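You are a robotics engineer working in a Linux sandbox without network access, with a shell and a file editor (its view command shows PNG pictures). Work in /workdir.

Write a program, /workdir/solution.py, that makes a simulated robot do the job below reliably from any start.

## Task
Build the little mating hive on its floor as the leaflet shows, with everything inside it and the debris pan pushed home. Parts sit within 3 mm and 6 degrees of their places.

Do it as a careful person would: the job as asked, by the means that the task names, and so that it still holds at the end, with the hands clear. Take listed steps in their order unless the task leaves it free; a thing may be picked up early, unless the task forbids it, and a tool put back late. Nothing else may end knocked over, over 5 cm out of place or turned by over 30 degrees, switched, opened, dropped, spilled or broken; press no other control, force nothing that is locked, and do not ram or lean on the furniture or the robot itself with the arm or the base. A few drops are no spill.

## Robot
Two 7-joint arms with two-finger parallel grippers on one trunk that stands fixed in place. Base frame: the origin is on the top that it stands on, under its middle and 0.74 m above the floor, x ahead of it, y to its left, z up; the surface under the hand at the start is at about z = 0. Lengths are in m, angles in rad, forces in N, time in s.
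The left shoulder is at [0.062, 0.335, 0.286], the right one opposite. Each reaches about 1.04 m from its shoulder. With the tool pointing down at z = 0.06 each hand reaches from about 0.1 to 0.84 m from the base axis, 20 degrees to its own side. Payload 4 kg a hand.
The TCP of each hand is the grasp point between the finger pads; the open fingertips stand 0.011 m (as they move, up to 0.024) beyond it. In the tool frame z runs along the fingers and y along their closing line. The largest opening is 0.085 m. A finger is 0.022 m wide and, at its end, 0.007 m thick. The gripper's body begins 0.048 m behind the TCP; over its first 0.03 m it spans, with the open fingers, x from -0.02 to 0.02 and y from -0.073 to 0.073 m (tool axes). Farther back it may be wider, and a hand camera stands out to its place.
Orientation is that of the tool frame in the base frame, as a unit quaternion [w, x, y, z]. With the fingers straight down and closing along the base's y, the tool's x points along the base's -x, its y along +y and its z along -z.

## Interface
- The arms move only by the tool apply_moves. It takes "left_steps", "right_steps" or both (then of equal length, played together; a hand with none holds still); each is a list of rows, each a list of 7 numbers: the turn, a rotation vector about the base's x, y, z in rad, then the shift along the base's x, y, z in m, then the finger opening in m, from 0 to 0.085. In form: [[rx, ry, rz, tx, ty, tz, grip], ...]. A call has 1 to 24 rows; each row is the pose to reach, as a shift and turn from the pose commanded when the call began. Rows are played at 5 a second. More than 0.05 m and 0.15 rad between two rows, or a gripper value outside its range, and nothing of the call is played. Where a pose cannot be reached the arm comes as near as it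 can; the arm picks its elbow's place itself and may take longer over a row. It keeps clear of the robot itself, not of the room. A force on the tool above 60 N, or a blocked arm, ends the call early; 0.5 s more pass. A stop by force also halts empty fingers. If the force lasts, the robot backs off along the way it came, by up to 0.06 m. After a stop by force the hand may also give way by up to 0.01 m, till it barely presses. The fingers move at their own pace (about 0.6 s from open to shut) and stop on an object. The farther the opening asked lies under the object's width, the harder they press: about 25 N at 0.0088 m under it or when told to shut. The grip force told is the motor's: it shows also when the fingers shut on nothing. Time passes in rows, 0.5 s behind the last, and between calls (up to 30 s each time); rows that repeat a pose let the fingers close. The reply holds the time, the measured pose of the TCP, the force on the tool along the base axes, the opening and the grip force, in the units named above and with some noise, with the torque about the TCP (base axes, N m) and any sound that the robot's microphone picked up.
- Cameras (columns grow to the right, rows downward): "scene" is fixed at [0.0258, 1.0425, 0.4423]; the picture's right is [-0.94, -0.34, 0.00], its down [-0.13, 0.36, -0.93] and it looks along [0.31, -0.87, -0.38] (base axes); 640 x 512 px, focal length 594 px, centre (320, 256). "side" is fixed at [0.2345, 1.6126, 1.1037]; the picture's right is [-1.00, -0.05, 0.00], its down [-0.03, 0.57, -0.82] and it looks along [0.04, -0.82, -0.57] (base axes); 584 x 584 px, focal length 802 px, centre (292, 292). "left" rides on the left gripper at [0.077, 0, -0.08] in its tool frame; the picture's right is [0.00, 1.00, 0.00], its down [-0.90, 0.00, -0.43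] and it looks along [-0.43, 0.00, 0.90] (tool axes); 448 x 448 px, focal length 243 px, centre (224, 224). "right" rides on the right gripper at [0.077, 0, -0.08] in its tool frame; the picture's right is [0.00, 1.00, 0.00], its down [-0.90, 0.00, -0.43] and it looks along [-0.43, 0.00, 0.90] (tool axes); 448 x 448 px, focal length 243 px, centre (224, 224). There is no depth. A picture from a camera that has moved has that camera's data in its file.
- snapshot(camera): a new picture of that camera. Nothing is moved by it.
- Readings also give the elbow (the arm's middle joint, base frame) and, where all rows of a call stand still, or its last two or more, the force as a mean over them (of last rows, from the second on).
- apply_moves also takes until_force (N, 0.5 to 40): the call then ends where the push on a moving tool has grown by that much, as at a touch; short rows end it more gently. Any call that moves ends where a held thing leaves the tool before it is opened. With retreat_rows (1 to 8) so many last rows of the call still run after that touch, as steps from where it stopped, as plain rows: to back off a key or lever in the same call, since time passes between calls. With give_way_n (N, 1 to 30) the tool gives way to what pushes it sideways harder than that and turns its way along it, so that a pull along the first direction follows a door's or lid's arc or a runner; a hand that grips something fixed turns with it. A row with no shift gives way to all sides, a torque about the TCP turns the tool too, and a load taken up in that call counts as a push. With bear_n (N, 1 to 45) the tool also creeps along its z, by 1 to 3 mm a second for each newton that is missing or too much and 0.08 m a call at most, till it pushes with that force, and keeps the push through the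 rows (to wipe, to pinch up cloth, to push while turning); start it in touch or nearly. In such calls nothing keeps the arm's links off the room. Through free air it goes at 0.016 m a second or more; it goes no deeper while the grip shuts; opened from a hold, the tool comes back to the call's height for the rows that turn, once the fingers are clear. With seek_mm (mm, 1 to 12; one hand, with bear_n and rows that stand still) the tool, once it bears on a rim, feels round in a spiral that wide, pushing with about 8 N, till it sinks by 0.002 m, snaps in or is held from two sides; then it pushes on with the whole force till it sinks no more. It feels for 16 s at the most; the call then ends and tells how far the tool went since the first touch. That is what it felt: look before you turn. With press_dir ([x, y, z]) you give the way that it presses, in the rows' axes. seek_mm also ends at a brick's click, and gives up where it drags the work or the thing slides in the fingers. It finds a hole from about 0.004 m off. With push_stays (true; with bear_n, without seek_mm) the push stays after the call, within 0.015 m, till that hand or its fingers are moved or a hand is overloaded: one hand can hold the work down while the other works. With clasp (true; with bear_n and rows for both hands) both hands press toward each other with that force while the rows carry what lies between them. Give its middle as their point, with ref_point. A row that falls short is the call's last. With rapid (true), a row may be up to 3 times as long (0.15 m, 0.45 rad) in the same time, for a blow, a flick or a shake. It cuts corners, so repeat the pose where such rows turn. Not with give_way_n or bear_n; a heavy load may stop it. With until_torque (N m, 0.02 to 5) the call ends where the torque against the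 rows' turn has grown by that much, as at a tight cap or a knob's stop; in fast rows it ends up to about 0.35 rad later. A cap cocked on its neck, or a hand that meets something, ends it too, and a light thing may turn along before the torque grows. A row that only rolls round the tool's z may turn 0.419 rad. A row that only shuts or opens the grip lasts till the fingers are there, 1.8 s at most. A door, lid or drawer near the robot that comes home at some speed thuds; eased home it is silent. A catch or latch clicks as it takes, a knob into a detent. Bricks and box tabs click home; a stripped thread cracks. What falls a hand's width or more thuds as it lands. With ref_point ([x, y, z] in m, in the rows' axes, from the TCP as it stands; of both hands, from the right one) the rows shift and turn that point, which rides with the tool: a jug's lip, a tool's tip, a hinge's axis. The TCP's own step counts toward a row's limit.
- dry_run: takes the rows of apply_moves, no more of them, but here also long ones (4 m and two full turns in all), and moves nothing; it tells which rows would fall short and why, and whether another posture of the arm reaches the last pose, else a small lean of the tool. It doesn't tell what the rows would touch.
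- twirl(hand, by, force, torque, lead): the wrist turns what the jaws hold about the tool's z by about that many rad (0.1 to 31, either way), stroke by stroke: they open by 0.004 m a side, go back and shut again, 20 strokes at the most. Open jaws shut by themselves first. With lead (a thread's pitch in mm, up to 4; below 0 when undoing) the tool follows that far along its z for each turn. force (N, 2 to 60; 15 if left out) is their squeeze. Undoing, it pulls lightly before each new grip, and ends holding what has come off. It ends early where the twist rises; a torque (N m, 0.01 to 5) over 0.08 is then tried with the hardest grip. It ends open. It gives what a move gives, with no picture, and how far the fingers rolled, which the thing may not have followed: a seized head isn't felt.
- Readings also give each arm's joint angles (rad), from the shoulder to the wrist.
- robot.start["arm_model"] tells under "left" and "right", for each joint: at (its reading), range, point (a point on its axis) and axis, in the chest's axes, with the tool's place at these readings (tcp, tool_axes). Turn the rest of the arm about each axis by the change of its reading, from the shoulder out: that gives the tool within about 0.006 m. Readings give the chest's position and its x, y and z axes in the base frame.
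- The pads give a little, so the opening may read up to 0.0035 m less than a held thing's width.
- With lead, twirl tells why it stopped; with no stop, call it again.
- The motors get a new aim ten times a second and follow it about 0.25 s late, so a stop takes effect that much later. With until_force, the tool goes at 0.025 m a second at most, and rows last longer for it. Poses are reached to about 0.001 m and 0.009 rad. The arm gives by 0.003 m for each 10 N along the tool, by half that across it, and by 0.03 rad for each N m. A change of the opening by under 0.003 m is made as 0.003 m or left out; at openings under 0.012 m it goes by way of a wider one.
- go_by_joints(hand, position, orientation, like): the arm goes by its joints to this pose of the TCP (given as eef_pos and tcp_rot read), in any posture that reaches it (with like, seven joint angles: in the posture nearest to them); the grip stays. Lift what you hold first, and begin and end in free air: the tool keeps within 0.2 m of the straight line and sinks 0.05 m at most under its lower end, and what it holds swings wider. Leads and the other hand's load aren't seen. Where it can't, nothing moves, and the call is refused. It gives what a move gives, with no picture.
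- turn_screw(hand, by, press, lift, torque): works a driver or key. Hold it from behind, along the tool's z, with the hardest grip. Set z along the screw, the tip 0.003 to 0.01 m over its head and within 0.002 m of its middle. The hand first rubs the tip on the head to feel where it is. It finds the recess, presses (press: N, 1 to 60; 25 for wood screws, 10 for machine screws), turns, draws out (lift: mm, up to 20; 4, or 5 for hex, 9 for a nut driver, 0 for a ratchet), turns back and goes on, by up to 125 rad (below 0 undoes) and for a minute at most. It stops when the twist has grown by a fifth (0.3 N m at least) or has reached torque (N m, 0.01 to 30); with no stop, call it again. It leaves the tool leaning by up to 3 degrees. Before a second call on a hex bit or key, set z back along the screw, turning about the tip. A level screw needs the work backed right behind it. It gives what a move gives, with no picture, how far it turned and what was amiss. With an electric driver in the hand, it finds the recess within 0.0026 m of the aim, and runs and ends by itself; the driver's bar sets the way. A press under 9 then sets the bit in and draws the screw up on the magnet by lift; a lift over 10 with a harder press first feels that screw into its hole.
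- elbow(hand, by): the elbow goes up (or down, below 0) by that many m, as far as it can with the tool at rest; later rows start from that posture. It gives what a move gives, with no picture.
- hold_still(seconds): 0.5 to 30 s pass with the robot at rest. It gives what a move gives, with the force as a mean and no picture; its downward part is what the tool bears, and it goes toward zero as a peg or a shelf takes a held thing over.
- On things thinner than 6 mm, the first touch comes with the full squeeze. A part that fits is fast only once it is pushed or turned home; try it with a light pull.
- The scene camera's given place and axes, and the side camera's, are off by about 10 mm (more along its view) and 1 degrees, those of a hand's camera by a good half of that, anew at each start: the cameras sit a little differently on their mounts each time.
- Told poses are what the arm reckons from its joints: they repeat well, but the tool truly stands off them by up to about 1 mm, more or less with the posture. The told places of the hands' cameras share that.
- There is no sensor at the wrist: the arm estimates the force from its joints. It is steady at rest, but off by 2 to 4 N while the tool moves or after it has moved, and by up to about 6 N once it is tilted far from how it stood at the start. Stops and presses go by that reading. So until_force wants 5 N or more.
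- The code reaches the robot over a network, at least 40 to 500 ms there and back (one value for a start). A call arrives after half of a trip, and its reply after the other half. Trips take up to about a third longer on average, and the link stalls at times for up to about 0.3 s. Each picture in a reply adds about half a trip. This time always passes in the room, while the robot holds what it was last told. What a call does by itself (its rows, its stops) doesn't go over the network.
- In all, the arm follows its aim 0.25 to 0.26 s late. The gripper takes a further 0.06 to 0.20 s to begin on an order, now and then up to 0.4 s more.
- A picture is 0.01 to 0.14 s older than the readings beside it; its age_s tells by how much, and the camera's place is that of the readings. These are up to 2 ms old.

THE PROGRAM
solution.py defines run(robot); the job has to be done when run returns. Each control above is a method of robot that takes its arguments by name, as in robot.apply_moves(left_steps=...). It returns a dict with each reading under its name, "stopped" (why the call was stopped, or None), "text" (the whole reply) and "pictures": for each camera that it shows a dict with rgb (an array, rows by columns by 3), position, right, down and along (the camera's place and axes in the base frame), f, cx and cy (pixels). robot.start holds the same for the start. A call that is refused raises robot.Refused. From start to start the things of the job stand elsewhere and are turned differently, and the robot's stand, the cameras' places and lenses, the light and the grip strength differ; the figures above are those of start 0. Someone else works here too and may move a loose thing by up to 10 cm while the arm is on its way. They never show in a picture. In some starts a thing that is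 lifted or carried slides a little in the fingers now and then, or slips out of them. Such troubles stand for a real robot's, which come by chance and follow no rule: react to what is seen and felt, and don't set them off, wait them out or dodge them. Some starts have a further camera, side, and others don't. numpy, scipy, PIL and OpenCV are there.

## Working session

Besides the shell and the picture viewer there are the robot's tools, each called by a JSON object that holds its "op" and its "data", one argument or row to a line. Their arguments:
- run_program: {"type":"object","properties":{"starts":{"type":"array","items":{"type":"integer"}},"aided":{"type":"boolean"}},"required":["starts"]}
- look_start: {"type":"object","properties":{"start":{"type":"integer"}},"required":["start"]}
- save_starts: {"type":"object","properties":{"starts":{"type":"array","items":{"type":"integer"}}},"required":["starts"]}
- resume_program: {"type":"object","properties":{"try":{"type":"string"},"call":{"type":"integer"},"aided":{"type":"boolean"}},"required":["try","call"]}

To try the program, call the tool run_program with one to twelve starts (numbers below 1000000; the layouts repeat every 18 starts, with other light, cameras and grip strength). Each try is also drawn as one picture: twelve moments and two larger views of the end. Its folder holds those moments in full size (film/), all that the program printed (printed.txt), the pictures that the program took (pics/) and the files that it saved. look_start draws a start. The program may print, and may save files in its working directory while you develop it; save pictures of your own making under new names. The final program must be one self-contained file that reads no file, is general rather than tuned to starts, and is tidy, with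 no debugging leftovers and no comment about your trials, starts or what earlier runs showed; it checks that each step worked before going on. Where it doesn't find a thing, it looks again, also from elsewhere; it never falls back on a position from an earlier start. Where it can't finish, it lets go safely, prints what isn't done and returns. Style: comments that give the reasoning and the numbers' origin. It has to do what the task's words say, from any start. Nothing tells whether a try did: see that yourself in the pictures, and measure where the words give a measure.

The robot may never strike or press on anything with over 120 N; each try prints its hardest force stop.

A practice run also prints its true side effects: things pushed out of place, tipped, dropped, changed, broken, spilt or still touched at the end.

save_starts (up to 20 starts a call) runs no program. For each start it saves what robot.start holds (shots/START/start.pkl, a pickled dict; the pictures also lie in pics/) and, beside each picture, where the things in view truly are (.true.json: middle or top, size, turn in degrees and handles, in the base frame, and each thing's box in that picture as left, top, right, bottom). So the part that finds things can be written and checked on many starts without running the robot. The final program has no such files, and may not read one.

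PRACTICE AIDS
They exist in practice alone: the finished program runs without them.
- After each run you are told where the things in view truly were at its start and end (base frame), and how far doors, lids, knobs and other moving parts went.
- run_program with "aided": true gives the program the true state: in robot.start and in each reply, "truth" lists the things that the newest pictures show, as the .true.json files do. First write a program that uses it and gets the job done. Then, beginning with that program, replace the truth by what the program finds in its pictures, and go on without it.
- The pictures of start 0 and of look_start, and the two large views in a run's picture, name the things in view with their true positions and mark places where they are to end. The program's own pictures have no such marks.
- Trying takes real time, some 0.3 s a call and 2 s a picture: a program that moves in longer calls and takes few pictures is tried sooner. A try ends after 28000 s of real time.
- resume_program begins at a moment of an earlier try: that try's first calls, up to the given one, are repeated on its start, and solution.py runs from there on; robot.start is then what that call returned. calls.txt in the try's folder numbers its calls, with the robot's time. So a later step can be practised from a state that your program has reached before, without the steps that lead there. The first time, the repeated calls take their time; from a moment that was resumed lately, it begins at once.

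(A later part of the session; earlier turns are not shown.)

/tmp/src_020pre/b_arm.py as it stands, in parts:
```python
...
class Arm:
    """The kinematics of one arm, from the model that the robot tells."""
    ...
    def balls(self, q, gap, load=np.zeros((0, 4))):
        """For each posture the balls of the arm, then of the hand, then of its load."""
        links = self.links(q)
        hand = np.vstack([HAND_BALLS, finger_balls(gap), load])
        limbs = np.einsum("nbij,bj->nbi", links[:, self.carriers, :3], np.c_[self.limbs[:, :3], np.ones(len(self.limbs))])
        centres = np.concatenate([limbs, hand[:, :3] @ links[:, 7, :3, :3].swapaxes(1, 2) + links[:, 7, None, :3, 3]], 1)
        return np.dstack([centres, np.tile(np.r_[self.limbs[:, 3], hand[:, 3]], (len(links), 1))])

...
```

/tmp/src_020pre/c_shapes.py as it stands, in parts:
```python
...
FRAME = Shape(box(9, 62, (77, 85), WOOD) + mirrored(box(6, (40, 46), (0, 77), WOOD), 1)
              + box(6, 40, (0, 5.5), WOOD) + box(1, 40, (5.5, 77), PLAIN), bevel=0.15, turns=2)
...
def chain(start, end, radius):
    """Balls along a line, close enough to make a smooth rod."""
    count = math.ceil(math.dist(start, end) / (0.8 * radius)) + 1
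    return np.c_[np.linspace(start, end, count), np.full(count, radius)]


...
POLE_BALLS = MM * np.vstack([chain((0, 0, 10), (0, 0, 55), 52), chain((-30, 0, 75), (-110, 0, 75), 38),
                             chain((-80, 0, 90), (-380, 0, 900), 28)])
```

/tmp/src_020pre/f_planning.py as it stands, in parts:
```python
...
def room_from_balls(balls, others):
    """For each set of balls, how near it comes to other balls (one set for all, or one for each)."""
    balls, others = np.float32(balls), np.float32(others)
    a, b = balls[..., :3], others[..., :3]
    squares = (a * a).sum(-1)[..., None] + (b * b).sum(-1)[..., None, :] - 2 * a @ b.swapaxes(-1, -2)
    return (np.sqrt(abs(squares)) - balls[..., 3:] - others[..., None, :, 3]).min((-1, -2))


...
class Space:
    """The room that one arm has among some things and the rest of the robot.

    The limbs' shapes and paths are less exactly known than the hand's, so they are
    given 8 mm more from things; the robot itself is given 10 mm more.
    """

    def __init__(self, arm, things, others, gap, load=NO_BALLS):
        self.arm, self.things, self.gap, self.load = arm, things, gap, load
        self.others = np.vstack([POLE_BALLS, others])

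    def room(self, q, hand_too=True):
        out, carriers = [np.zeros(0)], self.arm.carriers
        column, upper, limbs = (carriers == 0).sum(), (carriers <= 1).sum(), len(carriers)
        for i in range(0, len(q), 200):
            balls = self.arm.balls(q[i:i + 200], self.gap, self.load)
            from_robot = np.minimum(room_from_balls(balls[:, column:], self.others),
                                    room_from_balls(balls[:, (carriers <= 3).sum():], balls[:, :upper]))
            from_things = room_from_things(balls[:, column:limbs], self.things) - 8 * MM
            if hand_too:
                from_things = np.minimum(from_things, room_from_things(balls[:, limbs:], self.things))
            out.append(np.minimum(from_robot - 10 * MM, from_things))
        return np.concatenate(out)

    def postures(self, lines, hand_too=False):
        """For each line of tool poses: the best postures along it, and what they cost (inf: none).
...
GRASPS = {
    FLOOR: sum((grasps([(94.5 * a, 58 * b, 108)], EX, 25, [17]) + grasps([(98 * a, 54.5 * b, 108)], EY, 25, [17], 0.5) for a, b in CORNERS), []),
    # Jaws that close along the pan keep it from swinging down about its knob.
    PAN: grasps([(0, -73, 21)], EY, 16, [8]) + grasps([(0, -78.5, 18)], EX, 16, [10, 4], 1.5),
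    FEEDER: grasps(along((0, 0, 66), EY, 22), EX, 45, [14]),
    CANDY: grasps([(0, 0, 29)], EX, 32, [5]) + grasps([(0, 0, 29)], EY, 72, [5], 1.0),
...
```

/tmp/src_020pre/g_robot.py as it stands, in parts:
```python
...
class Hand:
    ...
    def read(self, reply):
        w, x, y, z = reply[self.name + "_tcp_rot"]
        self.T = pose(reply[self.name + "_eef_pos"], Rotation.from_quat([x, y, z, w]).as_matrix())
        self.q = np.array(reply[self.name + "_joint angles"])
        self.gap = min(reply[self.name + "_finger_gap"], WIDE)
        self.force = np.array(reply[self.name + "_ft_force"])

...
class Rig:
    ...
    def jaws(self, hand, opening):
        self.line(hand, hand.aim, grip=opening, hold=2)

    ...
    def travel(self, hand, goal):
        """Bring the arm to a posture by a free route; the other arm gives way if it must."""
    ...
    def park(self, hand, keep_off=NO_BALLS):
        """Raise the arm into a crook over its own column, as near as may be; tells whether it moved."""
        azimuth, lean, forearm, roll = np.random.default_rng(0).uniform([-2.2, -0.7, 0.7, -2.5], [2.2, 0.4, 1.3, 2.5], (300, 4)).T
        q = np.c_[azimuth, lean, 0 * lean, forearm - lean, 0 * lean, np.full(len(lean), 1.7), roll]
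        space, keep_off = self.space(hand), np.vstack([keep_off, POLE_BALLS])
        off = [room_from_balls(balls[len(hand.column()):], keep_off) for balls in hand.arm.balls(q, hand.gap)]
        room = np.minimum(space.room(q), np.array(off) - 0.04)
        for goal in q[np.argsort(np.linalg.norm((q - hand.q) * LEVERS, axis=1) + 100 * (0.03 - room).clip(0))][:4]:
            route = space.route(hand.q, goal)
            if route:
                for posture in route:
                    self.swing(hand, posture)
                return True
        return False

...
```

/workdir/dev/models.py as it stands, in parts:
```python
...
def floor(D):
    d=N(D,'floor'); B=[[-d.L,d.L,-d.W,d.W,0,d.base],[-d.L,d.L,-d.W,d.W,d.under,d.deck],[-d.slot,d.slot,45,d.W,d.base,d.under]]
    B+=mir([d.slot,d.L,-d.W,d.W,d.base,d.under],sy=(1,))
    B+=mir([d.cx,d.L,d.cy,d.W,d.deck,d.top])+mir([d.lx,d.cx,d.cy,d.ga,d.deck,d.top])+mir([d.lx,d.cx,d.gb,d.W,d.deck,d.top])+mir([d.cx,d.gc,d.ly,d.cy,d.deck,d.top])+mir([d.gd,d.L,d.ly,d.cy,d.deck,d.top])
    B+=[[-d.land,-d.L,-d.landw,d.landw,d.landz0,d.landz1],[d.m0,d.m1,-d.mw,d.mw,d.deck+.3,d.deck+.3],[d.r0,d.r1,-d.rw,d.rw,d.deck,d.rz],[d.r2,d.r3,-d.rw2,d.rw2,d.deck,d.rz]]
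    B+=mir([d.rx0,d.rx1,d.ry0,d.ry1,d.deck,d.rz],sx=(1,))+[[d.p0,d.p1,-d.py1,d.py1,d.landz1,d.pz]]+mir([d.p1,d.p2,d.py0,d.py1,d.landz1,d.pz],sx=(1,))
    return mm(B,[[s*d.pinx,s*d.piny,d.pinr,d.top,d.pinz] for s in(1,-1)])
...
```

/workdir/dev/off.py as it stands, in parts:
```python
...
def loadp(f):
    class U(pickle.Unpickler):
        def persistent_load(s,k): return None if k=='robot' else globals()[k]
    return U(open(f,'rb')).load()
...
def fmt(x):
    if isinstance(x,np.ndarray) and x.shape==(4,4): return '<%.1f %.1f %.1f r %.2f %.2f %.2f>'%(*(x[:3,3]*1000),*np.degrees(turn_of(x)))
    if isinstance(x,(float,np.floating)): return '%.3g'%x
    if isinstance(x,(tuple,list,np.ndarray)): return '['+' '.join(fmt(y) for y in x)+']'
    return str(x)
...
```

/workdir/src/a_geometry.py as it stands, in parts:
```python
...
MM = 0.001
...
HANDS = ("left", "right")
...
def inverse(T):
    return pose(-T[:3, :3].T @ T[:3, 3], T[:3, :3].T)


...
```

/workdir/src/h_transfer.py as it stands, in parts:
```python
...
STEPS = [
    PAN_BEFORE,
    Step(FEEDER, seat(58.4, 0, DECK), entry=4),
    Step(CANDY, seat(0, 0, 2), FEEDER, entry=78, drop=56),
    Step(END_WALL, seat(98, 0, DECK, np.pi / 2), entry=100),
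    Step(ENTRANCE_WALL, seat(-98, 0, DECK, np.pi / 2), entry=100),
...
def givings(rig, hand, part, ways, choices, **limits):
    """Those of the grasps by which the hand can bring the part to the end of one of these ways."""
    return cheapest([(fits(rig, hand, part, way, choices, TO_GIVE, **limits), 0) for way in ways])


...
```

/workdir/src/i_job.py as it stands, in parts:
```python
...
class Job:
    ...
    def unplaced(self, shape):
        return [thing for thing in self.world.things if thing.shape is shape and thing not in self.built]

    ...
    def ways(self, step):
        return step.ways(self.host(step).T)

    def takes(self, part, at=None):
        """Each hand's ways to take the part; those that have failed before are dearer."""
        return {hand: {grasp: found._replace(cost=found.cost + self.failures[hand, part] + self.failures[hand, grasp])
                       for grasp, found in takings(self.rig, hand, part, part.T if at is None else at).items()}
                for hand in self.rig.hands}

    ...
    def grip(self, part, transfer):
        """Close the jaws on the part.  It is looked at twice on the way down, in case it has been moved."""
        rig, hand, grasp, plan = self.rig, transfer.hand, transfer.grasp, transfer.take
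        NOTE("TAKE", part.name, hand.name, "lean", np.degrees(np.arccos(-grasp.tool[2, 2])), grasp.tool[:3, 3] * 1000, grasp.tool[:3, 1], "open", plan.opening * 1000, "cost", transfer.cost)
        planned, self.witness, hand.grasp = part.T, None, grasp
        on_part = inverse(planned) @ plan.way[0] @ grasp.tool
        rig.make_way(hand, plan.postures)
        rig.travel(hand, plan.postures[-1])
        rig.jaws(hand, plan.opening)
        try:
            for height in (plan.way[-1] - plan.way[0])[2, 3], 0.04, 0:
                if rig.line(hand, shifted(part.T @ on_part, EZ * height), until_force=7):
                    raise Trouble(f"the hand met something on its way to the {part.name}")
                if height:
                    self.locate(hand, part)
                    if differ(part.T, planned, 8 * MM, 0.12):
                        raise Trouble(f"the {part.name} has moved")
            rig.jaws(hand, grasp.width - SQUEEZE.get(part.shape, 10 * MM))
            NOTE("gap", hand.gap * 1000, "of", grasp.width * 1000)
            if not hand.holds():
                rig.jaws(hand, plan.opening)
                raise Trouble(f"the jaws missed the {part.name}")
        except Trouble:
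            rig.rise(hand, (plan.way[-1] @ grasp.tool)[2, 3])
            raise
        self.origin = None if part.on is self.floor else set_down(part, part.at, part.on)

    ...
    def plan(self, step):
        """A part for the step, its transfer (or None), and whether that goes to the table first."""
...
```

```bash
cd /workdir; cat dev/ref.py; cat dev/off.py; cat dev/mo.py; cat dev/s.sh dev/n.sh; cat dev/kin.py; ls runs | tail -20; nproc; free -m
```

```text
"""geometry of refused and accepted go_by_joints"""
exec(open('/workdir/dev/off.py').read())
import re
rows=[]
for run in sorted(os.listdir('/workdir/runs')):
    if not os.path.exists(f'/workdir/runs/{run}/notes.txt') or int(run[:3])<int(sys.argv[1]): continue
    R=records(run); st=R[0][2]; arms={h:Arm(st,h) for h in HANDS}; n0=first_call(run)
    def state(i):
        while 'left_joint angles' not in R[i][2]: i-=1
        return R[i][2]
    def geo(h,q,s):
        o=HANDS[h=='left']; a=arms[h]; g=min(.085,s[h+'_finger_gap']); Q=np.linspace(s[h+'_joint angles'],q,12); B=a.balls(Q,g); O=arms[o].balls(np.array(s[o+'_joint angles']),min(.085,s[o+'_finger_gap']))[0]
        c=a.carriers; col=(c==0).sum(); nl=len(c)
        f=lambda x:(x[-1]*1000,x.min()*1000)
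        return np.array([*f(room_from_balls(B[:,col:nl],POLE_BALLS)),*f(room_from_balls(B[:,nl:],POLE_BALLS)),*f(room_from_balls(B[:,col:nl],O)),*f(room_from_balls(B[:,nl:],O)),*f(room_from_balls(B[:,(c<=3).sum():],B[:,:(c<=1).sum()])),a.slack(np.array(q))*100,abs(Q[-1]-Q[0]).max()*100])
    for l in open(f'/workdir/runs/{run}/notes.txt'):
        if 'REFUSED go_by' in l:
            n=int(l[1:l.index(']')]); kw=eval(l[l.index('{'):]); s=state(n-n0)
            rows.append((0,run,n,kw['hand'],geo(kw['hand'],kw['like'],s),kw['like'],kw['position'],s))
    for i,(n,kw,r) in enumerate(R):
        if n=='go_by_joints' and isinstance(r,dict): rows.append((1,run,i+n0,kw['hand'],geo(kw['hand'],kw['like'],state(i-1)),kw['like'],kw['position'],state(i-1)))
pickle.dump(rows,open('/tmp/ref.pkl','wb'))
print('limb-pole(end,min) hand-pole limb-other hand-other self slack dq')
for r in rows:
    if r[0]==0: print(r[1][4:],r[2],r[3][0],r[4].round().astype(int),np.round(r[5],1),(np.array(r[6])*100).round())
A=np.array([r[4] for r in rows if r[0]]); print(len(A)); print(np.sort(A,0)[[0,1,2,4,8,16]].round().astype(int))
"""offline helpers on top of the src modules"""
import sys,glob,pickle,time,os
os.environ['OMP_NUM_THREADS']='1'
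for f in sorted(glob.glob('/workdir/src/*.py')): exec(compile(open(f).read(),f,'exec'))
sys.path.insert(0,'/workdir/dev')
from layouts import things as true_things
np.set_printoptions(precision=4,suppress=True,linewidth=200)
SH={'hive floor':(FLOOR,(16.5,0)),'debris pan':(PAN,(0,13.5)),'notched side wall':(SIDE_WALL,(0,0)),'entrance wall':(ENTRANCE_WALL,(0,0)),'end wall':(END_WALL,(0,0)),'wax frame':(FRAME,(0,0)),'queen excluder':(EXCLUDER,(0,0)),'feeder':(FEEDER,(0,0)),'bee candy':(CANDY,(0,0)),'crown board':(CROWN,(0,0)),'queen cell':(CELL,(0,0)),'entrance block':(BLOCK,(0,0)),'hive roof':(ROOF,(0,0))}
def from_truth(ts):
    out=[]
    for t in ts:
        sh,o=SH[t['name']]; z=t['foot_top_z'][0]
        out.append(Thing(t['name'],sh,flat(*t['centre'][:2],np.radians(t['yaw']),z)@pose((o[0]*MM,o[1]*MM,0))))
    return out
def overlay(v,scene,sc=2,box=None,mask=True,only=None):
    im=cv2.resize(v.rgb,None,fx=sc,fy=sc,interpolation=cv2.INTER_CUBIC); im=(255*(im/255.)**0.75).astype(np.uint8)
    if mask:
        m=cv2.resize((v.robot<9).astype(np.uint8),None,fx=sc,fy=sc,interpolation=cv2.INTER_NEAREST)
        im[(m-cv2.erode(m,np.ones((3,3))))>0]=(255,0,255)
    for t in (only or scene):
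        e=v.edges_of(t,scene); p=v.pixels(carry(inverse(v.T)@t.T,e[:,:3]))
        for q in p: cv2.circle(im,tuple(int(round(x)) for x in (q+.5)*sc-.5),0 if sc<3 else 1,(0,255,255),-1)
    if box: im=im[box[1]*sc:box[3]*sc,box[0]*sc:box[2]*sc]
    return im
def save(ims,cols=2,name='/tmp/s.png'):
    h=max(i.shape[0] for i in ims); w=max(i.shape[1] for i in ims); rows=(len(ims)+cols-1)//cols
    W=np.zeros((rows*(h+4),cols*(w+4),3),np.uint8)
    for k,i in enumerate(ims): y,x=(k//cols)*(h+4),(k%cols)*(w+4); W[y:y+i.shape[0],x:x+i.shape[1]]=i
    cv2.imwrite(name,W[...,::-1])
def old_views(path,layout,cams=None):
    st=pickle.load(open(f'/workdir/shots/{layout}/start.pkl','rb')); arms={h:Arm(st,h) for h in HANDS}
    cams=cams or {h:Camera() for h in HANDS}; out=[]
    for l in pickle.load(open(path,'rb')):
        balls=np.vstack([POLE_BALLS]+[arms[h].balls(np.array(l['last'][h+'_joint angles']),l['last'][h+'_finger_gap'])[0] for h in HANDS])
        v=View(l['pic'],cams[l['hand']],balls); v.tag=l['tag']; v.hand=l['hand']; v.truth=l.get('truth'); v.tool=pose(*l['pose']); out.append(v)
    return out,cams
def groups():
    wr=Thing('wall rack',WALL_RACK,np.eye(4)); fr=Thing('frame rack',FRAME_RACK,np.eye(4))
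    return wr,fr
class FakeRobot:
    class Refused(Exception): pass
    def __init__(s,st): s.start=st
ROOMS={}
def true_world(L):
    W=World(); tr=from_truth(true_things(L)); used=[]
    for t in W.things:
        c=[x for x in tr if x.shape is t.shape and x not in used]
        if c and t.on is None: t.T=c[0].T
    W.wall_rack.T=[x for x in tr if x.shape is ENTRANCE_WALL][0].T@flat(0,.066,z=-.008)
    W.frame_rack.T=[x for x in tr if x.shape is EXCLUDER][0].T@flat(-.069,0,z=-.008)
    W.scene=[t for t in W.things if t not in (W.table,W.stand,W.room,W.leaflet)]
    if os.path.exists('/workdir/dev/rooms.pkl'):
        r=pickle.load(open('/workdir/dev/rooms.pkl','rb')).get(L)
        if r is not None:
            W.room.T=r[0]; W.scene+=[W.room,W.leaflet]
            if r[1] is not None: W.stand.T=r[1]; W.scene.append(W.stand)
    return W,Rig(FakeRobot(pickle.load(open(f'/workdir/shots/{L}/start.pkl','rb'))),W)
class KinRobot:
    """kinematics only"""
    class Refused(Exception): pass
    def __init__(s,st):
        s.start=st; s.arms={h:Arm(st,h) for h in HANDS}; s.q={h:np.array(st[h+'_joint angles']) for h in HANDS}; s.gap={h:.085 for h in HANDS}; s.n=0; s.t=0; s.log=[]; s.width=lambda h:0
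    def rep(s):
        r={'stopped':None}; s.n+=1
        for h in HANDS:
            T=s.arms[h].tool(s.q[h]); x,y,z,w=Rotation.from_matrix(T[:3,:3]).as_quat()
            r.update({h+'_eef_pos':T[:3,3].tolist(),h+'_tcp_rot':[w,x,y,z],h+'_joint angles':s.q[h].tolist(),h+'_finger_gap':s.gap[h],h+'_ft_force':[0,0,0],h+'_grasp_force':0})
        return r
    def hold_still(s,seconds): s.t+=seconds; return s.rep()
    def go_by_joints(s,hand,position,orientation,like):
        s.t+=abs(s.q[hand]-like).max()/0.33; s.q[hand]=np.array(like); return s.rep()
    def apply_moves(s,left_steps=None,right_steps=None,**kw):
        for h,rows in zip(HANDS,(left_steps,right_steps)):
            if rows:
                T0=s.arms[h].tool(s.q[h]); s.t+=len(rows)/5+.5
                for r in rows:
                    g=pose(T0[:3,3]+r[3:6],turn(r[:3])@T0[:3,:3]); q,ok=s.arms[h].settle(s.q[h][None],g[None],10)
                    s.q[h]=q[0].clip(s.arms[h].low,s.arms[h].high); s.gap[h]=max(r[6],s.width(h))
        return s.rep()
def records(run):
    f=open(f'/workdir/runs/{run}/rec.pkl','rb'); out=[]
    while True:
        try: out.append(pickle.load(f))
        except EOFError: return out
def rec_views(run,cams=None):
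    R=records(run); st=R[0][2]; arms={h:Arm(st,h) for h in HANDS}; cams=cams or {h:Camera() for h in HANDS}; out=[]; last=st
    files=[f for f in sorted(glob.glob(f'/workdir/runs/{run}/pics/*.png')) if '/000_' not in f]
    for n,(name,kw,rep) in enumerate(R):
        if name=='snapshot':
            h=kw['camera']
            balls=np.vstack([POLE_BALLS]+[arms[k].balls(np.array(last[k+'_joint angles']),min(.085,last[k+'_finger_gap']))[0] for k in HANDS])
            pic=dict(rep['pictures'][h]); pic['rgb']=cv2.imread(files[len(out)])[...,::-1].copy()
            v=View(pic,cams[h],balls); v.hand=h; v.n=n; v.truth=rep.get('truth'); out.append(v)
            w,x,y,z=last[h+'_tcp_rot']; v.tool=pose(last[h+'_eef_pos'],Rotation.from_quat([x,y,z,w]).as_matrix())
        elif isinstance(rep,dict): last=rep
    return out,cams
def load_ck(run,n=None):
    fs=sorted(glob.glob(f'/workdir/runs/{run}/ck_*.pkl'),key=lambda f:int(f.split('_')[-1][:-4]))
    f=fs[-1] if n is None else f'/workdir/runs/{run}/ck_{n}.pkl'
    class U(pickle.Unpickler):
        def persistent_load(s,k): return None if k=='robot' else globals()[k]
    return U(open(f,'rb')).load()

import json
def pic_views(run,cams):
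    out=[]
    for f in sorted(glob.glob(f'/workdir/runs/{run}/pics/*.png')):
        if '/000_' in f: continue
        p=json.load(open(f[:-3]+'json')); p['rgb']=cv2.imread(f)[...,::-1].copy(); h=f[:-4].split('_')[-1]
        T=pose(p['position'],np.array([p['right'],p['down'],p['along']]).T)@inverse(MOUNT)
        v=View(p,cams[h],placed(T,np.vstack([HAND_BALLS,finger_balls(.085)]))); v.hand=h; out.append(v)
    return out
def rectify(v,T,u,w,ur,wr,sc=16,gamma=.6,grid=5):
    """plane through T's origin spanned by local axes u,w; ranges in mm"""
    a=np.arange(ur[0],ur[1],1/sc); b=np.arange(wr[1],wr[0],-1/sc)
    P=(a[None,:,None]*np.array(u)+b[:,None,None]*np.array(w))*MM
    im=look_up(v.rgb,v.pixels(carry(inverse(v.T)@T,P)),True).astype(float); im=(255*(im/np.percentile(im,97)).clip(0,1)**gamma).astype(np.uint8).copy()
    for x in range(int(np.ceil(ur[0])),ur[1]):
        p=int((x-ur[0])*sc); cv2.line(im,(p,0),(p,12 if x%grid==0 else 5),(0,255,255),1)
        if x%grid==0: cv2.putText(im,str(x),(p-8,24),0,.4,(0,255,255),1)
    for z in range(int(np.ceil(wr[0])),wr[1]):
        p=int((wr[1]-z)*sc); cv2.line(im,(0,p),(12 if z%grid==0 else 5,p),(0,255,255),1); cv2.line(im,(im.shape[1]-6,p),(im.shape[1],p),(0,255,255),1)
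        if z%grid==0: cv2.putText(im,str(z),(14,p+4),0,.4,(0,255,255),1)
    return im
def first_call(run):
    return sum(1 for l in open(f'/workdir/runs/{run}/calls.txt') if l[0].isdigit())-(sum(isinstance(r[2],dict) for r in records(run))-1)
def loadp(f):
    class U(pickle.Unpickler):
        def persistent_load(s,k): return None if k=='robot' else globals()[k]
    return U(open(f,'rb')).load()
def moment(run,n,kind='m'):
    """job, views, part, host just before the measure at call n"""
    job,ns,part,host=loadp(f'/workdir/runs/{run}/{kind}_{n}.pkl'); cams={h.name:h.camera for h in job.rig.hands}
    R=records(run); n0=first_call(run); files=[f for f in sorted(glob.glob(f'/workdir/runs/{run}/pics/*.png')) if '/000_' not in f]
    snaps=[i+n0 for i,r in enumerate(R) if r[0]=='snapshot']; files=files[-len(snaps):]; V=[]
    for k in ns:
        name,kw,rep=R[k-n0]; h=kw['camera']; last=R[k-n0-1][2]
        balls=np.vstack([POLE_BALLS]+[x.arm.balls(np.array(last[x.name+'_joint angles']),min(.085,last[x.name+'_finger_gap']))[0] for x in job.rig.hands])
        pic=dict(rep['pictures'][h]); pic['rgb']=cv2.imread(files[snaps.index(k)])[...,::-1].copy()
        v=View(pic,cams[h],balls); v.hand=h; v.n=k; v.truth=rep.get('truth'); V.append(v)
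    return job,V,part,host or GROUND
def fmt(x):
    if isinstance(x,np.ndarray) and x.shape==(4,4): return '<%.1f %.1f %.1f r %.2f %.2f %.2f>'%(*(x[:3,3]*1000),*np.degrees(turn_of(x)))
    if isinstance(x,(float,np.floating)): return '%.3g'%x
    if isinstance(x,(tuple,list,np.ndarray)): return '['+' '.join(fmt(y) for y in x)+']'
    return str(x)
def show(*tags):
    globals()['NOTE']=lambda *a: print(' '.join(fmt(x) for x in a)) if a[0].strip() in tags else None
def around(v,scene,things,sc=4,half=80,at=None,**k):
    p=v.pixels(carry(inverse(v.T),things[0].middle() if at is None else at)).astype(int).clip(half,448-half)
    return overlay(v,scene,sc,box=(p[0]-half,p[1]-half,p[0]+half,p[1]+half),only=things,**k)

def savep(job,name):
    shapes={k:v for k,v in globals().items() if isinstance(v,Shape)}
    class P(pickle.Pickler):
        def persistent_id(s,o):
            if isinstance(o,(KinRobot,FakeRobot)): return 'robot'
            if isinstance(o,Shape):
                for k,v in shapes.items():
                    if v is o: return k
            if isinstance(o,type) and globals().get(o.__name__) is o: return o.__name__
    with open(name,'wb') as f: P(f).dump(job)
def plan_view(job,extra=(),sc=700):
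    """top view of the scene"""
    im=np.full((int(1.5*sc),int(1.8*sc),3),255,np.uint8); P=lambda p:(int((0.9-p[1])*sc),int((1.15-p[0])*sc))
    for t in job.world.scene+[job.world.table]:
        for p in carry(t.T,t.shape.edges[:,:3]): cv2.circle(im,P(p),0,(0,0,0))
        cv2.putText(im,t.name[:9],P(t.middle()),0,.35,(0,0,200))
    for h in job.rig.hands:
        for b in h.balls(True): cv2.circle(im,P(b),int(b[3]*sc),(200,0,0) if h.name=='left' else (0,150,0))
    for b in extra: cv2.circle(im,P(b),int(b[3]*sc),(200,0,200))
    return im
"""usage: mo.py run n [kind] [half] [scale]: redo the measure at call n, overlay"""
exec(open('/workdir/dev/off.py').read())
show('measure','wide')
run,ims=sys.argv[1],[]
half=int(sys.argv[3]) if len(sys.argv)>3 else 70; sc=int(sys.argv[4]) if len(sys.argv)>4 else 4
for n in eval('['+sys.argv[2]+']'):
    job,V,part,host=moment(run,n); W=job.world
    try: job.measure(V,part,host)
    except Trouble as e: print(e)
    print('slips',[fmt(v.slip*1000) for v in V])
    ims+=[around(v,W.scene,[part]+([t for t in family(host.on or host,W.scene) if t is not part] if host is not GROUND else []),sc,half) for v in V]
save(ims,min(len(ims),3 if half*sc<300 else 2))
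#!/bin/bash
# short notes: s.sh run [from] [to]
/workdir/dev/n.sh "$@" | grep -v "measure\|witness\|racked\|gap \|stopped apply" | cut -c1-170
#!/bin/bash
# usage: n.sh run [from-call] [to-call]
awk -v a=${2:-43} -v b=${3:-99999} '{n=substr($1,2)+0} n>=a && n<=b' /workdir/runs/$1/notes.txt | grep -v "confirm\|home_in\|^\[[0-9]*\] is " | sed 's/np.float64//g; s/np.int64//g; s/the commanded pose now.*//; s/the force on the tool changed by as much as was asked/force/' | python3 -c "
import sys,re
for l in sys.stdin: print(re.sub(r' +',' ',re.sub(r'(\d\.\d\d)\d+',r'\1',l.rstrip()))[:230])"
"""whole job on a kinematic robot with perfect knowledge: tests planning only"""
exec(open('/workdir/dev/off.py').read())
import traceback
V=len(sys.argv)>2
def NOTE(*a):
    if a[0] in('TROUBLE',) or (V and a[0] in ('TAKE','put down at')): print('   ',*['%.1f'%x if isinstance(x,float) else x for x in a if not (isinstance(x,np.ndarray) and x.ndim==2)],flush=True)
Job.locate=lambda s,h,p:None; Job.measure=lambda s,*a,**k:Support(1,1,1,999); Job.pictures=lambda s,h:[]
for L in eval(sys.argv[1]):
    W,_=true_world(L); r=KinRobot(pickle.load(open(f'/workdir/shots/{L}/start.pkl','rb'))); job=Job(r); job.world=job.rig.world=W; job.floor=W.floor; rig=job.rig
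    for h in rig.hands:
        r.q[h.name]=h.arm.solve(pose((0.33,0.2*np.sign(h.arm.shoulder[1]),0.45),DOWN),0)[0][0]
    rig.call('hold_still',seconds=1)
    for h in rig.hands: h.aim=h.T
    Hand.holds=lambda s:True
    t0=time.time(); print('==',L,flush=True)
    try:
        job.survey=lambda:None; job.build(); job.stand_back()
        print('   done calls',r.n,'sim %.0f cpu %.0f'%(r.t,time.time()-t0),flush=True)
    except Trouble as e: print('   GAVE UP',e,flush=True); savep(job,f'/tmp/kin{L}.pkl')
    except Exception: traceback.print_exc()
012_start3
013_start17
014_start17
015_start17
016_start17
017_start0
017_start1
017_start17
018_start1
018_start17
018_start4
019_start1
019_start17
019_start4
020_start0
020_start1
020_start13
020_start5
020_start6
020_start9
2
               total        used        free      shared  buff/cache   available
Mem:            3984         335        3578          13         298        3649
Swap:              0           0           0
```

View /workdir/start0/pics/000_side.png

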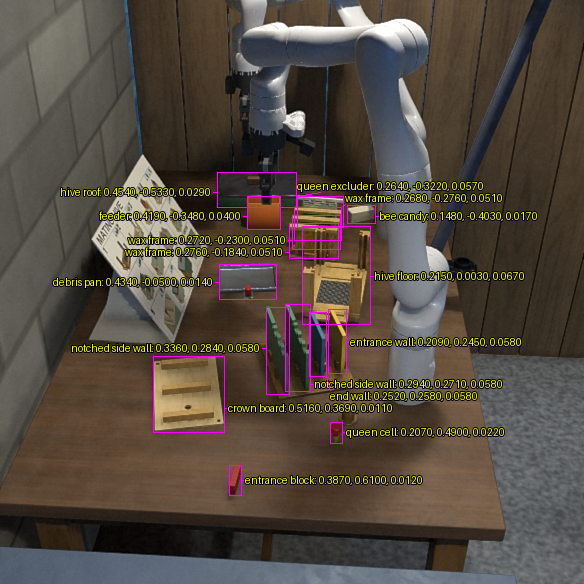

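```bash
cd /workdir; python3 dev/ref.py 13 | cut -c1-190; grep -h "REFUSED" runs/020_start6/notes.txt | head -2 | cut -c1-700
```

```text
[146] REFUSED go_by_joints it found no way there; nothing moved {'hand': 'left', 'position': [0.06472064692156662, -0.20512004016934843, 0.12449457854707546], 'orientation': [-0.0014108710830957735, 0.9984916437860362, -0.05486034390409329, -0.0016701493858402084], 'like': [1.5577182597264194, 0.7056284916458977, 1.1583212698918603e-05, 1.4442685284447636, -0.003840355581112119, 0.994814643055293, -1.4459261152693894]}
[149] REFUSED go_by_joints it found no way there; nothing moved {'hand': 'left', 'position': [0.06472068471575285, -0.20512007172801217, 0.124494576013086], 'orientation': [-0.0016701787918745128, 0.054860344991901504, 0.9984916440071574, 0.0014106374646723015], 'like': [1.557628040454378, 0.7056937700120538, -6.782740075991832e-05, 1.4441386782503234, -0.0037788690565768775, 0.9948785028529413, 1.6956624722742826]}Traceback (most recent call last):
  File "/workdir/dev/ref.py", line 18, in <module>
    n=int(l[1:l.index(']')]); kw=eval(l[l.index('{'):]); s=state(n-n0)
                                        ~~~~~~~^^^^^
ValueError: substring not found
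```

```bash
cd /workdir; python3 dev/ref.py 20 | cut -c1-190
```

```text
limb-pole(end,min) hand-pole limb-other hand-other self slack dq
start0 34 l [168 167  91  91 311 136 252 157 222 200  34 201] [ 1.9 -0.1 -0.   1.3 -0.   1.7 -0.8] [-6.  3. 50.]
start0 212 l [213 213 313 302  32  32  12  12 248 241  24  53] [ 1.4  1.3 -0.   0.3 -0.2  1.5 -1.8] [ 15. -40.  10.]
start0 212 l [213 213 313 302  32  32  12  12 248 241  24  53] [ 1.4  1.3 -0.   0.3 -0.2  1.5 -1.8] [ 15. -40.  10.]
start0 541 r [ 72  72 103 103 156  54 104  17 103 103  35  94] [ 1.9  0.3 -0.1  1.8  0.2  1.7 -1.8] [  4. -13.  28.]
start1 227 l [165 139 132 132 211 116 144  42 237 223  34  56] [ 1.9  0.3  0.   0.9  0.   1.7 -0.9] [ -8. -14.  51.]
start1 335 l [ 47  47 135 135 164 101  46  31 221 192  95 330] [ 2.1  0.5  0.   1.4  0.7  1.1 -1. ] [ -5. -25.  29.]
start1 341 l [ 45  45 172 134 165 147  65  42 228 208  82  56] [ 2.   0.7 -0.1  1.2  0.7  1.2 -2.1] [ -8. -29.  29.]
start1 341 l [ 44  44 136 133 171 153  78  47 217 208  99  23] [ 2.1  0.5  0.   1.5  0.6  0.9 -1.7] [ -9. -26.  28.]
start1 341 l [168  93 108 105 426 154 346  47 222 208  34 104] [ 1.9 -0.1 -0.   1.3 -0.   1.7 -0.8] [-6.  3. 50.]
start1 341 l [ 39  39 128 128 173 154  86  47 216 208  99  37] [ 2.1  0.5  0.   1.5  0.7  0.8 -1.9] [ -9. -26.  28.]
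start5 373 l [145 145 121 121 345 131 244  62 238 216  34  62] [ 1.9  0.3  0.   0.9  0.   1.7 -0.5] [-11. -15.  51.]
start6 146 l [219 219 125 123  25  25   6   6 219 202 105  39] [ 1.6  0.7  0.   1.4 -0.   1.  -1.4] [  6. -21.  12.]
start6 149 l [219 180 125  82  25  25   6   6 219 212 105  24] [ 1.6  0.7 -0.   1.4 -0.   1.   1.7] [  6. -21.  12.]
start6 149 l [174 174 123  82  33  33   9   9 218 212 106  17] [ 1.7  0.7 -0.   1.5  0.2  1.   1.4] [  6. -20.  12.]
start6 152 l [174 116 123  88  33  33   9   9 218 210 106  91] [ 1.7  0.7  0.   1.5  0.2  1.  -1.7] [  6. -20.  12.]
start6 154 l [230 116 126  88  28  28   6   6 220 210  98  41] [ 1.4  0.7  0.   1.4 -0.2  1.1 -1.2] [  7. -21.  12.]
start6 157 l [219 116 125  88  26  26   6   6 219 210 105  65] [ 1.6  0.7  0.   1.4 -0.   1.  -1.4] [  6. -21.  12.]
start6 159 l [219 116 125  88  26  26   6   6 219 210 105 249] [ 1.6  0.7 -0.   1.4 -0.   1.   1.7] [  6. -21.  12.]
start6 163 l [145 115 153  88  67  67   5   5 222 210  78 210] [1.8 0.6 0.  1.3 0.4 1.3 1.3] [  6. -20.  22.]
start6 163 l [168 115  91  79 248 157 194  84 222 210  34  61] [ 1.9 -0.1 -0.   1.3 -0.   1.7 -0.8] [-6.  3. 50.]
start9 209 l [ 77  77  27  27  63  63  83  69 186 186  33 163] [ 1.8  1.   0.   1.5  0.4  1.7 -2.2] [12.  2. 13.]
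start9 389 r [112 112 113 113 166 103  89  41 211 185  88 104] [ 1.9  0.2  0.   1.6  0.4  1.  -0.7] [-1. 14. 31.]
start9 389 r [104 104  98  98 176 103 100  42 209 185  83 116] [ 1.9  0.2  0.   1.7  0.4  1.  -1. ] [-1. 14. 31.]
start9 434 r [ 50  50 140 140 152 126  42  31 215 212 100  88] [ 2.   0.5 -0.   1.5  0.8  0.9 -1.4] [-5. 27. 29.]
start9 435 r [ 52  52 159 155 155 122  42  30 225 214  90  45] [ 2.   0.6  0.   1.3  0.7  1.1 -0.9] [-6. 28. 29.]
start9 435 r [ 45  45 182 157 163 117  59  32 231 214  80 134] [ 2.1  0.7  0.   1.1  0.6  1.2 -2. ] [-8. 30. 29.]
612
[[ 73  48  57  35  22  10  11  11  40  40  12   0]
 [ 93  73  59  57  24  18  15  12  41  40  12   0]
 [107  93  81  59  28  19  16  15  41  41  12   0]
 [115  95  88  80  33  22  22  16  44  41  15   0]
 [124 115 109  91  37  24  35  22  52  44  16   0]
 [165 126 134 114  47  31  43  28  95  52  22   3]]
```

```bash
cd /workdir; cat > /tmp/a.py <<'E'
exec(open('/workdir/dev/off.py').read())
rows=pickle.load(open('/tmp/ref.pkl','rb'))
st=pickle.load(open('/workdir/shots/0/start.pkl','rb')); print(np.array(st['arm_model']['left']['range']).T, st['arm_model']['left']['axis'][0], st['arm_model']['right']['axis'][0])
A=[r for r in rows if r[0]]
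for r in sorted(A,key=lambda r:-r[5][0])[:14]: print(r[1][4:],r[2],r[3][0],r[4].round().astype(int),np.round(r[5],2),(np.array(r[6])*100).round())
print()
for r in sorted(A,key=lambda r:r[5][0])[:5]: print(r[1][4:],r[2],r[3][0],r[4].round().astype(int),np.round(r[5],2),(np.array(r[6])*100).round())
print()
for r in sorted(A,key=lambda r:r[6][0]+.3*abs(r[6][1]))[:10]: print(r[1][4:],r[2],r[3][0],r[4].round().astype(int),np.round(r[5],2),(np.array(r[6])*100).round())
E
python3 /tmp/a.py
```

```text
[[-3.0543 -2.1991 -3.0543  0.0349 -3.0543 -2.042  -3.0543]
 [ 3.0543  2.1991  3.0543  2.5307  3.0543  2.042   3.0543]] [0.0, 0.0, -1.0] [0.0, 0.0, 1.0]
start5 771 l [107 107 109 109 117  89  49  35 173 133  46  44] [1.99 0.06 0.   2.07 0.82 1.1  1.25] [12. -4. 31.]
start5 193 r [ 73  73 113 113 215 155 188  78 107 107  17 160] [ 1.92  0.06 -0.34  1.67 -0.03  1.87 -2.27] [ -7. -19.  38.]
start0 39 l [270 235 179 162 155 132 162  94 222 192  34  37] [ 1.92 -0.27 -0.    1.07 -0.    1.7   1.88] [-4.  5. 66.]
start1 336 l [ 93  93 134 134 152 120  46  32 208 192  82 387] [ 1.9   0.32 -0.    1.72  0.6   0.66 -1.55] [ -2. -24.  29.]
start9 390 r [118 118 102 102 166 103 102  37 210 185  86 136] [ 1.89  0.21  0.    1.67  0.32  1.   -1.26] [-1. 14. 31.]
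start1 368 l [150 141 130 124 341 257 302 182 138 138  52 102] [ 1.88  0.01  0.    1.85  0.18  1.52 -1.88] [ 4.  9. 32.]
start9 417 r [125 125 104 103 205 205 121 121 215 128  92 120] [ 1.88  0.27  0.    1.54  0.22  1.12 -1.45] [-3. 15. 32.]
start1 222 l [137 137 162 162 113  96  35  32 223 223  91  34] [ 1.87  0.45  0.    1.32  0.33  1.13 -0.65] [ -2. -24.  31.]
start1 359 l [144 144 132 132 212 124 187  47 208 208  79  46] [ 1.84  0.13  0.    1.72  0.31  1.26 -0.86] [ 5. -5. 32.]
start0 35 l [234 220 162 149 340 136 320 163 192 192  34  78] [ 1.8  -0.26 -0.    1.45 -0.    1.7   1.98] [-0.  8. 51.]
start9 165 l [124 124  59  59  72  72  83  24 212 131  44  79] [ 1.79  0.73  0.    1.52  0.38  1.6  -0.53] [10. -2. 18.]
start9 164 l [192 192 159 159 116 107  53  28 132 132  12  40] [ 1.77 -0.06 -0.13  1.48  0.15  1.93 -1.15] [ 3. 11. 45.]
start1 232 l [165 139 166 161 145 110  72  40 213 213  92  27] [ 1.77  0.23 -0.01  1.59  0.36  1.13 -0.84] [  6. -14.  33.]
start6 152 l [115 115  88  80 157  69  84  49 210 210  86 228] [ 1.76  0.41 -0.05  1.67  0.17  1.09 -0.82] [  0. -10.  21.]

start13 150 r [310 310 467 421 461 311 695 307 102 102  34 171] [-1.71 -0.01  0.    2.19  0.13  1.14  0.56] [ -0. -53.  22.]
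start13 191 r [326 326 680 562 547 460 806 426 208 206  80 105] [-1.29  0.4   0.    1.73  0.    1.01 -1.08] [ 18. -74.  20.]
start9 560 l [314 314 543 543 253 236 374 309 106 106  33 140] [-1.18  0.03  0.    1.83  0.07  1.57  2.73] [13. 54. 32.]
start9 251 l [334 321 351 351  91  78  81  81  41  41  29 114] [-1.17  0.63  0.    2.24 -0.35  1.22 -0.11] [19. 38. 15.]
start9 551 l [317 317 575 438 231 219 324 264 132  40  37  30] [-1.14  0.12  0.    1.73  0.05  1.59  2.68] [16. 57. 32.]

start9 228 l [170  95 163  59 178  72 235  48 105 105  18 198] [ 1.31 -0.26 -0.98  1.61 -0.14  1.86 -2.52] [-12.  24.  42.]
start0 39 l [270 235 179 162 155 132 162  94 222 192  34  37] [ 1.92 -0.27 -0.    1.07 -0.    1.7   1.88] [-4.  5. 66.]
start5 193 r [ 73  73 113 113 215 155 188  78 107 107  17 160] [ 1.92  0.06 -0.34  1.67 -0.03  1.87 -2.27] [ -7. -19.  38.]
start9 417 r [125 125 104 103 205 205 121 121 215 128  92 120] [ 1.88  0.27  0.    1.54  0.22  1.12 -1.45] [-3. 15. 32.]
start0 35 l [234 220 162 149 340 136 320 163 192 192  34  78] [ 1.8  -0.26 -0.    1.45 -0.    1.7   1.98] [-0.  8. 51.]
start9 390 r [118 118 102 102 166 103 102  37 210 185  86 136] [ 1.89  0.21  0.    1.67  0.32  1.   -1.26] [-1. 14. 31.]
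start6 152 l [115 115  88  80 157  69  84  49 210 210  86 228] [ 1.76  0.41 -0.05  1.67  0.17  1.09 -0.82] [  0. -10.  21.]
start9 405 r [168 167 140 125 237 151 283  80 128 128  39 238] [ 1.65  0.11  0.    1.75 -0.05  1.59 -2.66] [ 3. -8. 32.]
start1 336 l [ 93  93 134 134 152 120  46  32 208 192  82 387] [ 1.9   0.32 -0.    1.72  0.6   0.66 -1.55] [ -2. -24.  29.]
start1 222 l [137 137 162 162 113  96  35  32 223 223  91  34] [ 1.87  0.45  0.    1.32  0.33  1.13 -0.65] [ -2. -24.  31.]
```

```bash
cd /workdir; cat > /tmp/a.py <<'E'
exec(open('/workdir/dev/off.py').read())
rows=pickle.load(open('/tmp/ref.pkl','rb'))
st=pickle.load(open('/workdir/shots/0/start.pkl','rb')); arms={h:Arm(st,h) for h in HANDS}
def B(r): a=arms[r[3]]; return a.balls(np.array(r[5]),min(.085,r[7][r[3]+'_finger_gap']))[0][(a.carriers==0).sum():]
A=[r for r in rows if r[0]]; Rf=[r for r in rows if not r[0] and r[4][6]>14]
A=[r for r in A if r[4][0]<260 or r[4][2]<260]
BA=np.array([B(r) for r in A]); BR=np.array([B(r) for r in Rf]); print(len(A),len(Rf))
def d(Bs,p):
    a=np.array([p[0],0,p[1]]); b=np.array([p[2],0,p[3]]); t=((Bs[...,:3]-a)@(b-a)/((b-a)@(b-a))).clip(0,1)
    return (np.linalg.norm(Bs[...,:3]-a-t[...,None]*(b-a),axis=-1)-Bs[...,3]).min(1)
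rng=np.random.default_rng(0); res=[]
for i in range(20000):
    p=rng.uniform([-.3,-.1,-.6,.2],[.15,.4,.1,1.2]); a,r=d(BA,p),d(BR,p)
    res.append(((a[:,None]<r).sum(),*p))
res=np.array(sorted(res)); print(res[:8]); p=res[0,1:]; print(np.sort(d(BA,p))[:20]*1000); print(d(BR,p)*1000)
E
python3 /tmp/a.py
```

```text
130 16
[[12.     -0.2176 -0.0311 -0.0953  0.8365]
 [12.     -0.2144 -0.0127 -0.0609  1.0397]
 [12.     -0.2066  0.0283 -0.092   0.8313]
 [12.     -0.2023 -0.0129 -0.0833  0.9126]
 [12.     -0.1798  0.258  -0.0423  1.1743]
 [12.     -0.1785  0.0951 -0.0761  0.9787]
 [12.     -0.1742  0.1899 -0.0909  0.8565]
 [12.     -0.1709  0.3209 -0.0613  1.0738]]
[24.034  26.1047 29.6951 30.2503 35.8662 37.999  40.1074 41.248  47.6619 48.3478 65.4288 70.4953 74.4866 76.5997 80.0691 82.7858 83.0212 90.3938 93.9125 98.3557]
[ 21.4819  14.0298  18.0909 -28.8522 -26.0667 -26.8442  29.6365 -30.1006   0.2036  21.4819  63.7938  19.4672  10.2128 -18.3104 -26.1233 -29.0365]
```

```bash
cd /workdir; cat >> /tmp/a.py <<'E'
def db(Bs,p):
    lo=np.array([-.6,-p[1],p[2]]); hi=np.array([p[0],p[1],p[3]])
    return (np.linalg.norm(np.maximum(np.maximum(lo-Bs[...,:3],Bs[...,:3]-hi),0),axis=-1)-Bs[...,3]).min(1)
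res=[]
for i in range(20000):
    p=rng.uniform([-.3,0,-.1,.4],[0,.3,.4,1.2]); a,r=db(BA,p),db(BR,p)
    res.append(((a[:,None]<r).sum(),*p))
res=np.array(sorted(res)); print(res[:8]); p=res[0,1:]; print(np.sort(db(BA,p))[:20]*1000); print(db(BR,p)*1000)
# the old pole, thicker
for sc in (0,):
    f=lambda Bs:room_from_balls(Bs,POLE_BALLS[-25:])
    print(np.sort(f(BA))[:20]*1000); print(f(BR)*1000)
E
python3 /tmp/a.py | tail -13
```

```text
[ 21.4819  14.0298  18.0909 -28.8522 -26.0667 -26.8442  29.6365 -30.1006   0.2036  21.4819  63.7938  19.4672  10.2128 -18.3104 -26.1233 -29.0365]
[[ 0.     -0.0339  0.2392  0.0335  1.0942]
 [ 0.     -0.0337  0.2141  0.0959  1.0904]
 [ 0.     -0.0327  0.229   0.2485  1.1879]
 [ 0.     -0.0327  0.2432  0.1435  1.161 ]
 [ 0.     -0.0326  0.2217 -0.0782  1.0804]
 [ 0.     -0.0325  0.2159  0.1465  0.851 ]
 [ 0.     -0.0324  0.2334  0.0434  1.1568]
 [ 0.     -0.0317  0.2372 -0.0749  1.1546]]
[-52.     -52.     -52.     -52.     -52.     -52.     -52.     -52.     -52.     -52.     -52.     -52.     -52.     -51.13   -45.9903 -45.9903 -45.9903 -45.579  -40.7113 -37.0232]
[-52.     -52.     -52.     -61.2777 -62.     -57.1727 -52.     -54.7028 -52.     -52.     -52.     -52.     -52.     -52.     -62.     -62.    ]
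[ 73.7386  93.3909 105.8098 106.911  108.9365 123.7092 125.8294 128.8377 131.992  135.0346 135.2256 137.3374 144.2131 152.8907 153.1346 158.8825 159.4324 162.2334 163.2905 165.5433]
[ 91.3001  72.2647 132.3773  47.7046  44.778   43.7791 108.5657  39.2226 121.3602  91.3001 108.3095 111.8674 104.1463  50.4579  51.9686  45.1155]
```

```bash
cd /workdir; python3 - <<'E'
import re
def sub(f,a,b,n=1):
    s=open(f).read(); assert s.count(a)>=1,(f,a); open(f,'w').write(s.replace(a,b) if n==0 else s.replace(a,b,n))
sub('src/c_shapes.py','''                             chain((-80, 0, 90), (-380, 0, 900), 28)])''','''                             chain((-80, 0, 90), (-380, 0, 900), 28)])
# The robot's own planner also keeps the arms out of the space above the pole.
TRUNK_BALLS = np.vstack([POLE_BALLS, MM * chain((-200, 0, 100), (-100, 0, 850), 45)])''')
sub('src/f_planning.py','the robot itself is given 10 mm more.','the robot itself is given 18 mm more, since\n    it refuses to come closer than about 15 mm to itself.')
sub('src/f_planning.py','np.vstack([POLE_BALLS, others])','np.vstack([TRUNK_BALLS, others])')
sub('src/f_planning.py','from_robot - 10 * MM','from_robot - 18 * MM')
sub('src/g_robot.py','np.vstack([keep_off, POLE_BALLS])','np.vstack([keep_off, TRUNK_BALLS])')
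sub('src/g_robot.py','uniform([-2.2, -0.7, 0.7, -2.5], [2.2, 0.4, 1.3, 2.5]','uniform([-2.2, -0.7, 0.7, -2.5], [1.6, 0.4, 1.3, 2.5]')
sub('src/i_job.py','''        rig.travel(hand, plan.postures[-1])
        rig.jaws(hand, plan.opening)
        try:''','''        rig.jaws(hand, plan.opening)
        rig.travel(hand, plan.postures[-1])
        try:''')
E
cat > /tmp/a.py <<'E'
exec(open('/workdir/dev/off.py').read())
job=loadp('/workdir/runs/020_start0/fail.pkl'); rig=job.rig; W=job.world
print([p.name for p in job.built]); step=STEPS[9]
for t in W.scene: print(t.name, fmt(inverse(W.floor.T)@t.T) if t.on is W.floor else fmt(t.T))
for part in job.unplaced(FRAME):
    tk=job.takes(part); print({h.name:len(v) for h,v in tk.items()})
for h in rig.hands: print(h.name,len(givings(rig,h,part,job.ways(step),GRASPS[FRAME])))
E
python3 /tmp/a.py; dev/s.sh 020_start0 440 | tail -20
```

```text
['debris pan', 'feeder', 'candy', 'end wall', 'entrance wall', 'side wall', 'side wall', 'excluder', 'entrance block']
room <583.4 5.1 0.6 r 0.28 -0.17 -1.94>
leaflet <583.4 5.0 8.6 r -0.76 -59.87 -1.91>
queen cell <206.9 492.0 -0.1 r 0.00 -0.01 -0.53>
roof <455.9 -532.3 -0.4 r -0.27 0.01 2.71>
floor <398.3 103.9 0.2 r 0.06 -0.04 14.97>
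debris pan <0.4 -9.5 3.1 r 0.17 0.12 0.31>
feeder <57.5 0.1 25.5 r -0.29 0.04 -0.56>
candy <62.9 1.4 26.0 r -1.18 -0.42 -179.83>
end wall <98.5 1.1 25.5 r -0.01 -0.15 90.19>
entrance wall <-97.7 -0.2 26.0 r 0.02 -0.01 -89.87>
side wall <-0.4 58.5 26.0 r 0.22 -0.01 -0.04>
crown board <516.1 370.3 0.3 r 0.12 0.00 -77.54>
wall rack <271.9 265.6 0.0 r 0.09 -0.16 -72.65>
side wall <0.7 -58.4 26.0 r -0.00 -0.04 -0.04>
frame rack <270.4 -252.2 -0.2 r -0.17 -0.14 -94.86>
frame <276.2 -183.1 7.8 r -0.17 -0.11 -94.86>
frame <272.4 -229.3 7.8 r -0.20 -0.19 -94.86>
frame <268.5 -275.3 7.7 r -0.20 -0.21 -94.91>
excluder <23.7 0.4 27.0 r -0.05 -0.18 0.15>
cell stand <182.3 425.6 0.0 r 0.03 0.00 -135.00>
entrance block <-110.2 -0.2 26.5 r 0.38 -0.96 -179.75>
{'left': 184, 'right': 120}
{'left': 162, 'right': 108}
{'left': 87, 'right': 102}
left 0
right 0
[515] entered False 6.17 [0.2 0. 1.4]
[516] seated 9.69 <23.6 -0.4 26.0 yaw 0.11 tilt 0.25> [-0.1 -0.1 4.1]
[523] CHECK excluder 0.12 0.15 [ 0.93 0.93 0.99 378. ]
[523] CHECKPOINT after excluder cpu 192 wall 1820
[523] TAKE entrance block left lean 12 [10.48 0. 31.06] [-0. -1. -0.] open 74 cost 1.88
[537] lifted 0.34 0.38
[541] REFUSED go_by_joints it found no way there; nothing moved {'hand': 'right', 'position': [0.03, -0.13, 0.28], 'orientation': [0.29, 0.93, 0.09, 0.17], 'like': [1.85,
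[561] lined up 0 <-111.2 0.3 33.7 yaw -179.86 tilt 0.19>
[566] entered False 4.09 [-1.8 0.3 3.6]
[573] CHECK entrance block 0.95 0.70 [ 0.65 0.65 0.75 338. ]
[573] CHECKPOINT after entrance block cpu 221 wall 1995
[573] TROUBLE no hand can bring the frame to its place
[573] TROUBLE no hand can bring the frame to its place
[573] TROUBLE no hand can bring the frame to its place
[573] TROUBLE no hand can bring the frame to its place
[573] TROUBLE no hand can bring the frame to its place
[573] TROUBLE no hand can bring the frame to its place
[573] TROUBLE no hand can bring the frame to its place
[573] TROUBLE no hand can bring the frame to its place
[573] Traceback (most recent call last):
```

```bash
cd /workdir; dev/n.sh 020_start13 490 560 | cut -c1-220 | tail -30; python3 dev/mo.py 020_start13 519,524 80 4
```

```text
[490] gap 50.1 of 50
[494] measure entrance block <130.1 236.1 148.8 yaw -28.75 tilt 0.41> in hand [-0.23 -0.12 0.17] base [0. 0. 0.] [ 0.92 0.92 0.91 126. ] [0. 0. 0. 0.] [(0.93)]
[494] lifted 0.21 0.31
[497] witness [-219.24 -185.99 185.56]
[501] measure entrance block <-132.1 -0.3 106.6 yaw 179.82 tilt 0.15> in hand [-0.12 0.02 -0.54] base [-0.69 -0.03 -0.01] [ 0.89 0.89 0.92 228. ] [ 0.66 0.66 0.70 6580. ] [(0.91), (0.84)]
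[508] measure entrance block <-111.8 0.7 33.4 yaw 179.92 tilt 1.42> in hand [0.77 0.08 0.23] base [-0.04 0.21 0.01] [ 0.76 0.76 0.79 200. ] [ 0.64 0.64 0.80 4058. ] [(0.79), (0.56)]
[512] lined up 0 <-111.0 0.1 34.0 yaw 179.88 tilt 0.41>
[517] measure entrance block <-111.1 -0.2 26.3 yaw -179.97 tilt 0.30> in hand [-0.03 0.02 -0.10] base [-0.00 0.05 -0.01 ] [ 0.57 0.57 0.68 106. ] [ 0.64 0.64 0.80 3954. ] [(0.59), (0.31)]
[517] entered False 3.63 [1.7 1.9 4.3]
[524] measure entrance block <-111.1 -0.6 26.3 yaw 179.76 tilt 0.15> in hand [-0.08 -0.39 0.31] base [ 0.16 -0.11 0.04] [ 0.28 0.28 0.79 290. ] [ 0.67 0.67 0.79 6444. ] [(0.33), (0.21)]
[524] TROUBLE the entrance block isn't where it was let go
[532] TROUBLE no hand can bring the entrance block to its place
[532] TROUBLE no hand can bring the entrance block to its place
[532] TROUBLE no hand can bring the entrance block to its place
[532] TROUBLE no hand can bring the entrance block to its place
[532] TROUBLE no hand can bring the entrance block to its place
[532] TROUBLE no hand can bring the entrance block to its place
[532] TROUBLE no hand can bring the entrance block to its place
[532] Traceback (most recent call last):Traceback (most recent call last):
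  File "/workdir/dev/mo.py", line 7, in <module>
    job,V,part,host=moment(run,n); W=job.world
                    ~~~~~~^^^^^^^
  File "<string>", line 133, in moment
  File "<string>", line 130, in loadp
FileNotFoundError: [Errno 2] No such file or directory: '/workdir/runs/020_start13/m_519.pkl'
```

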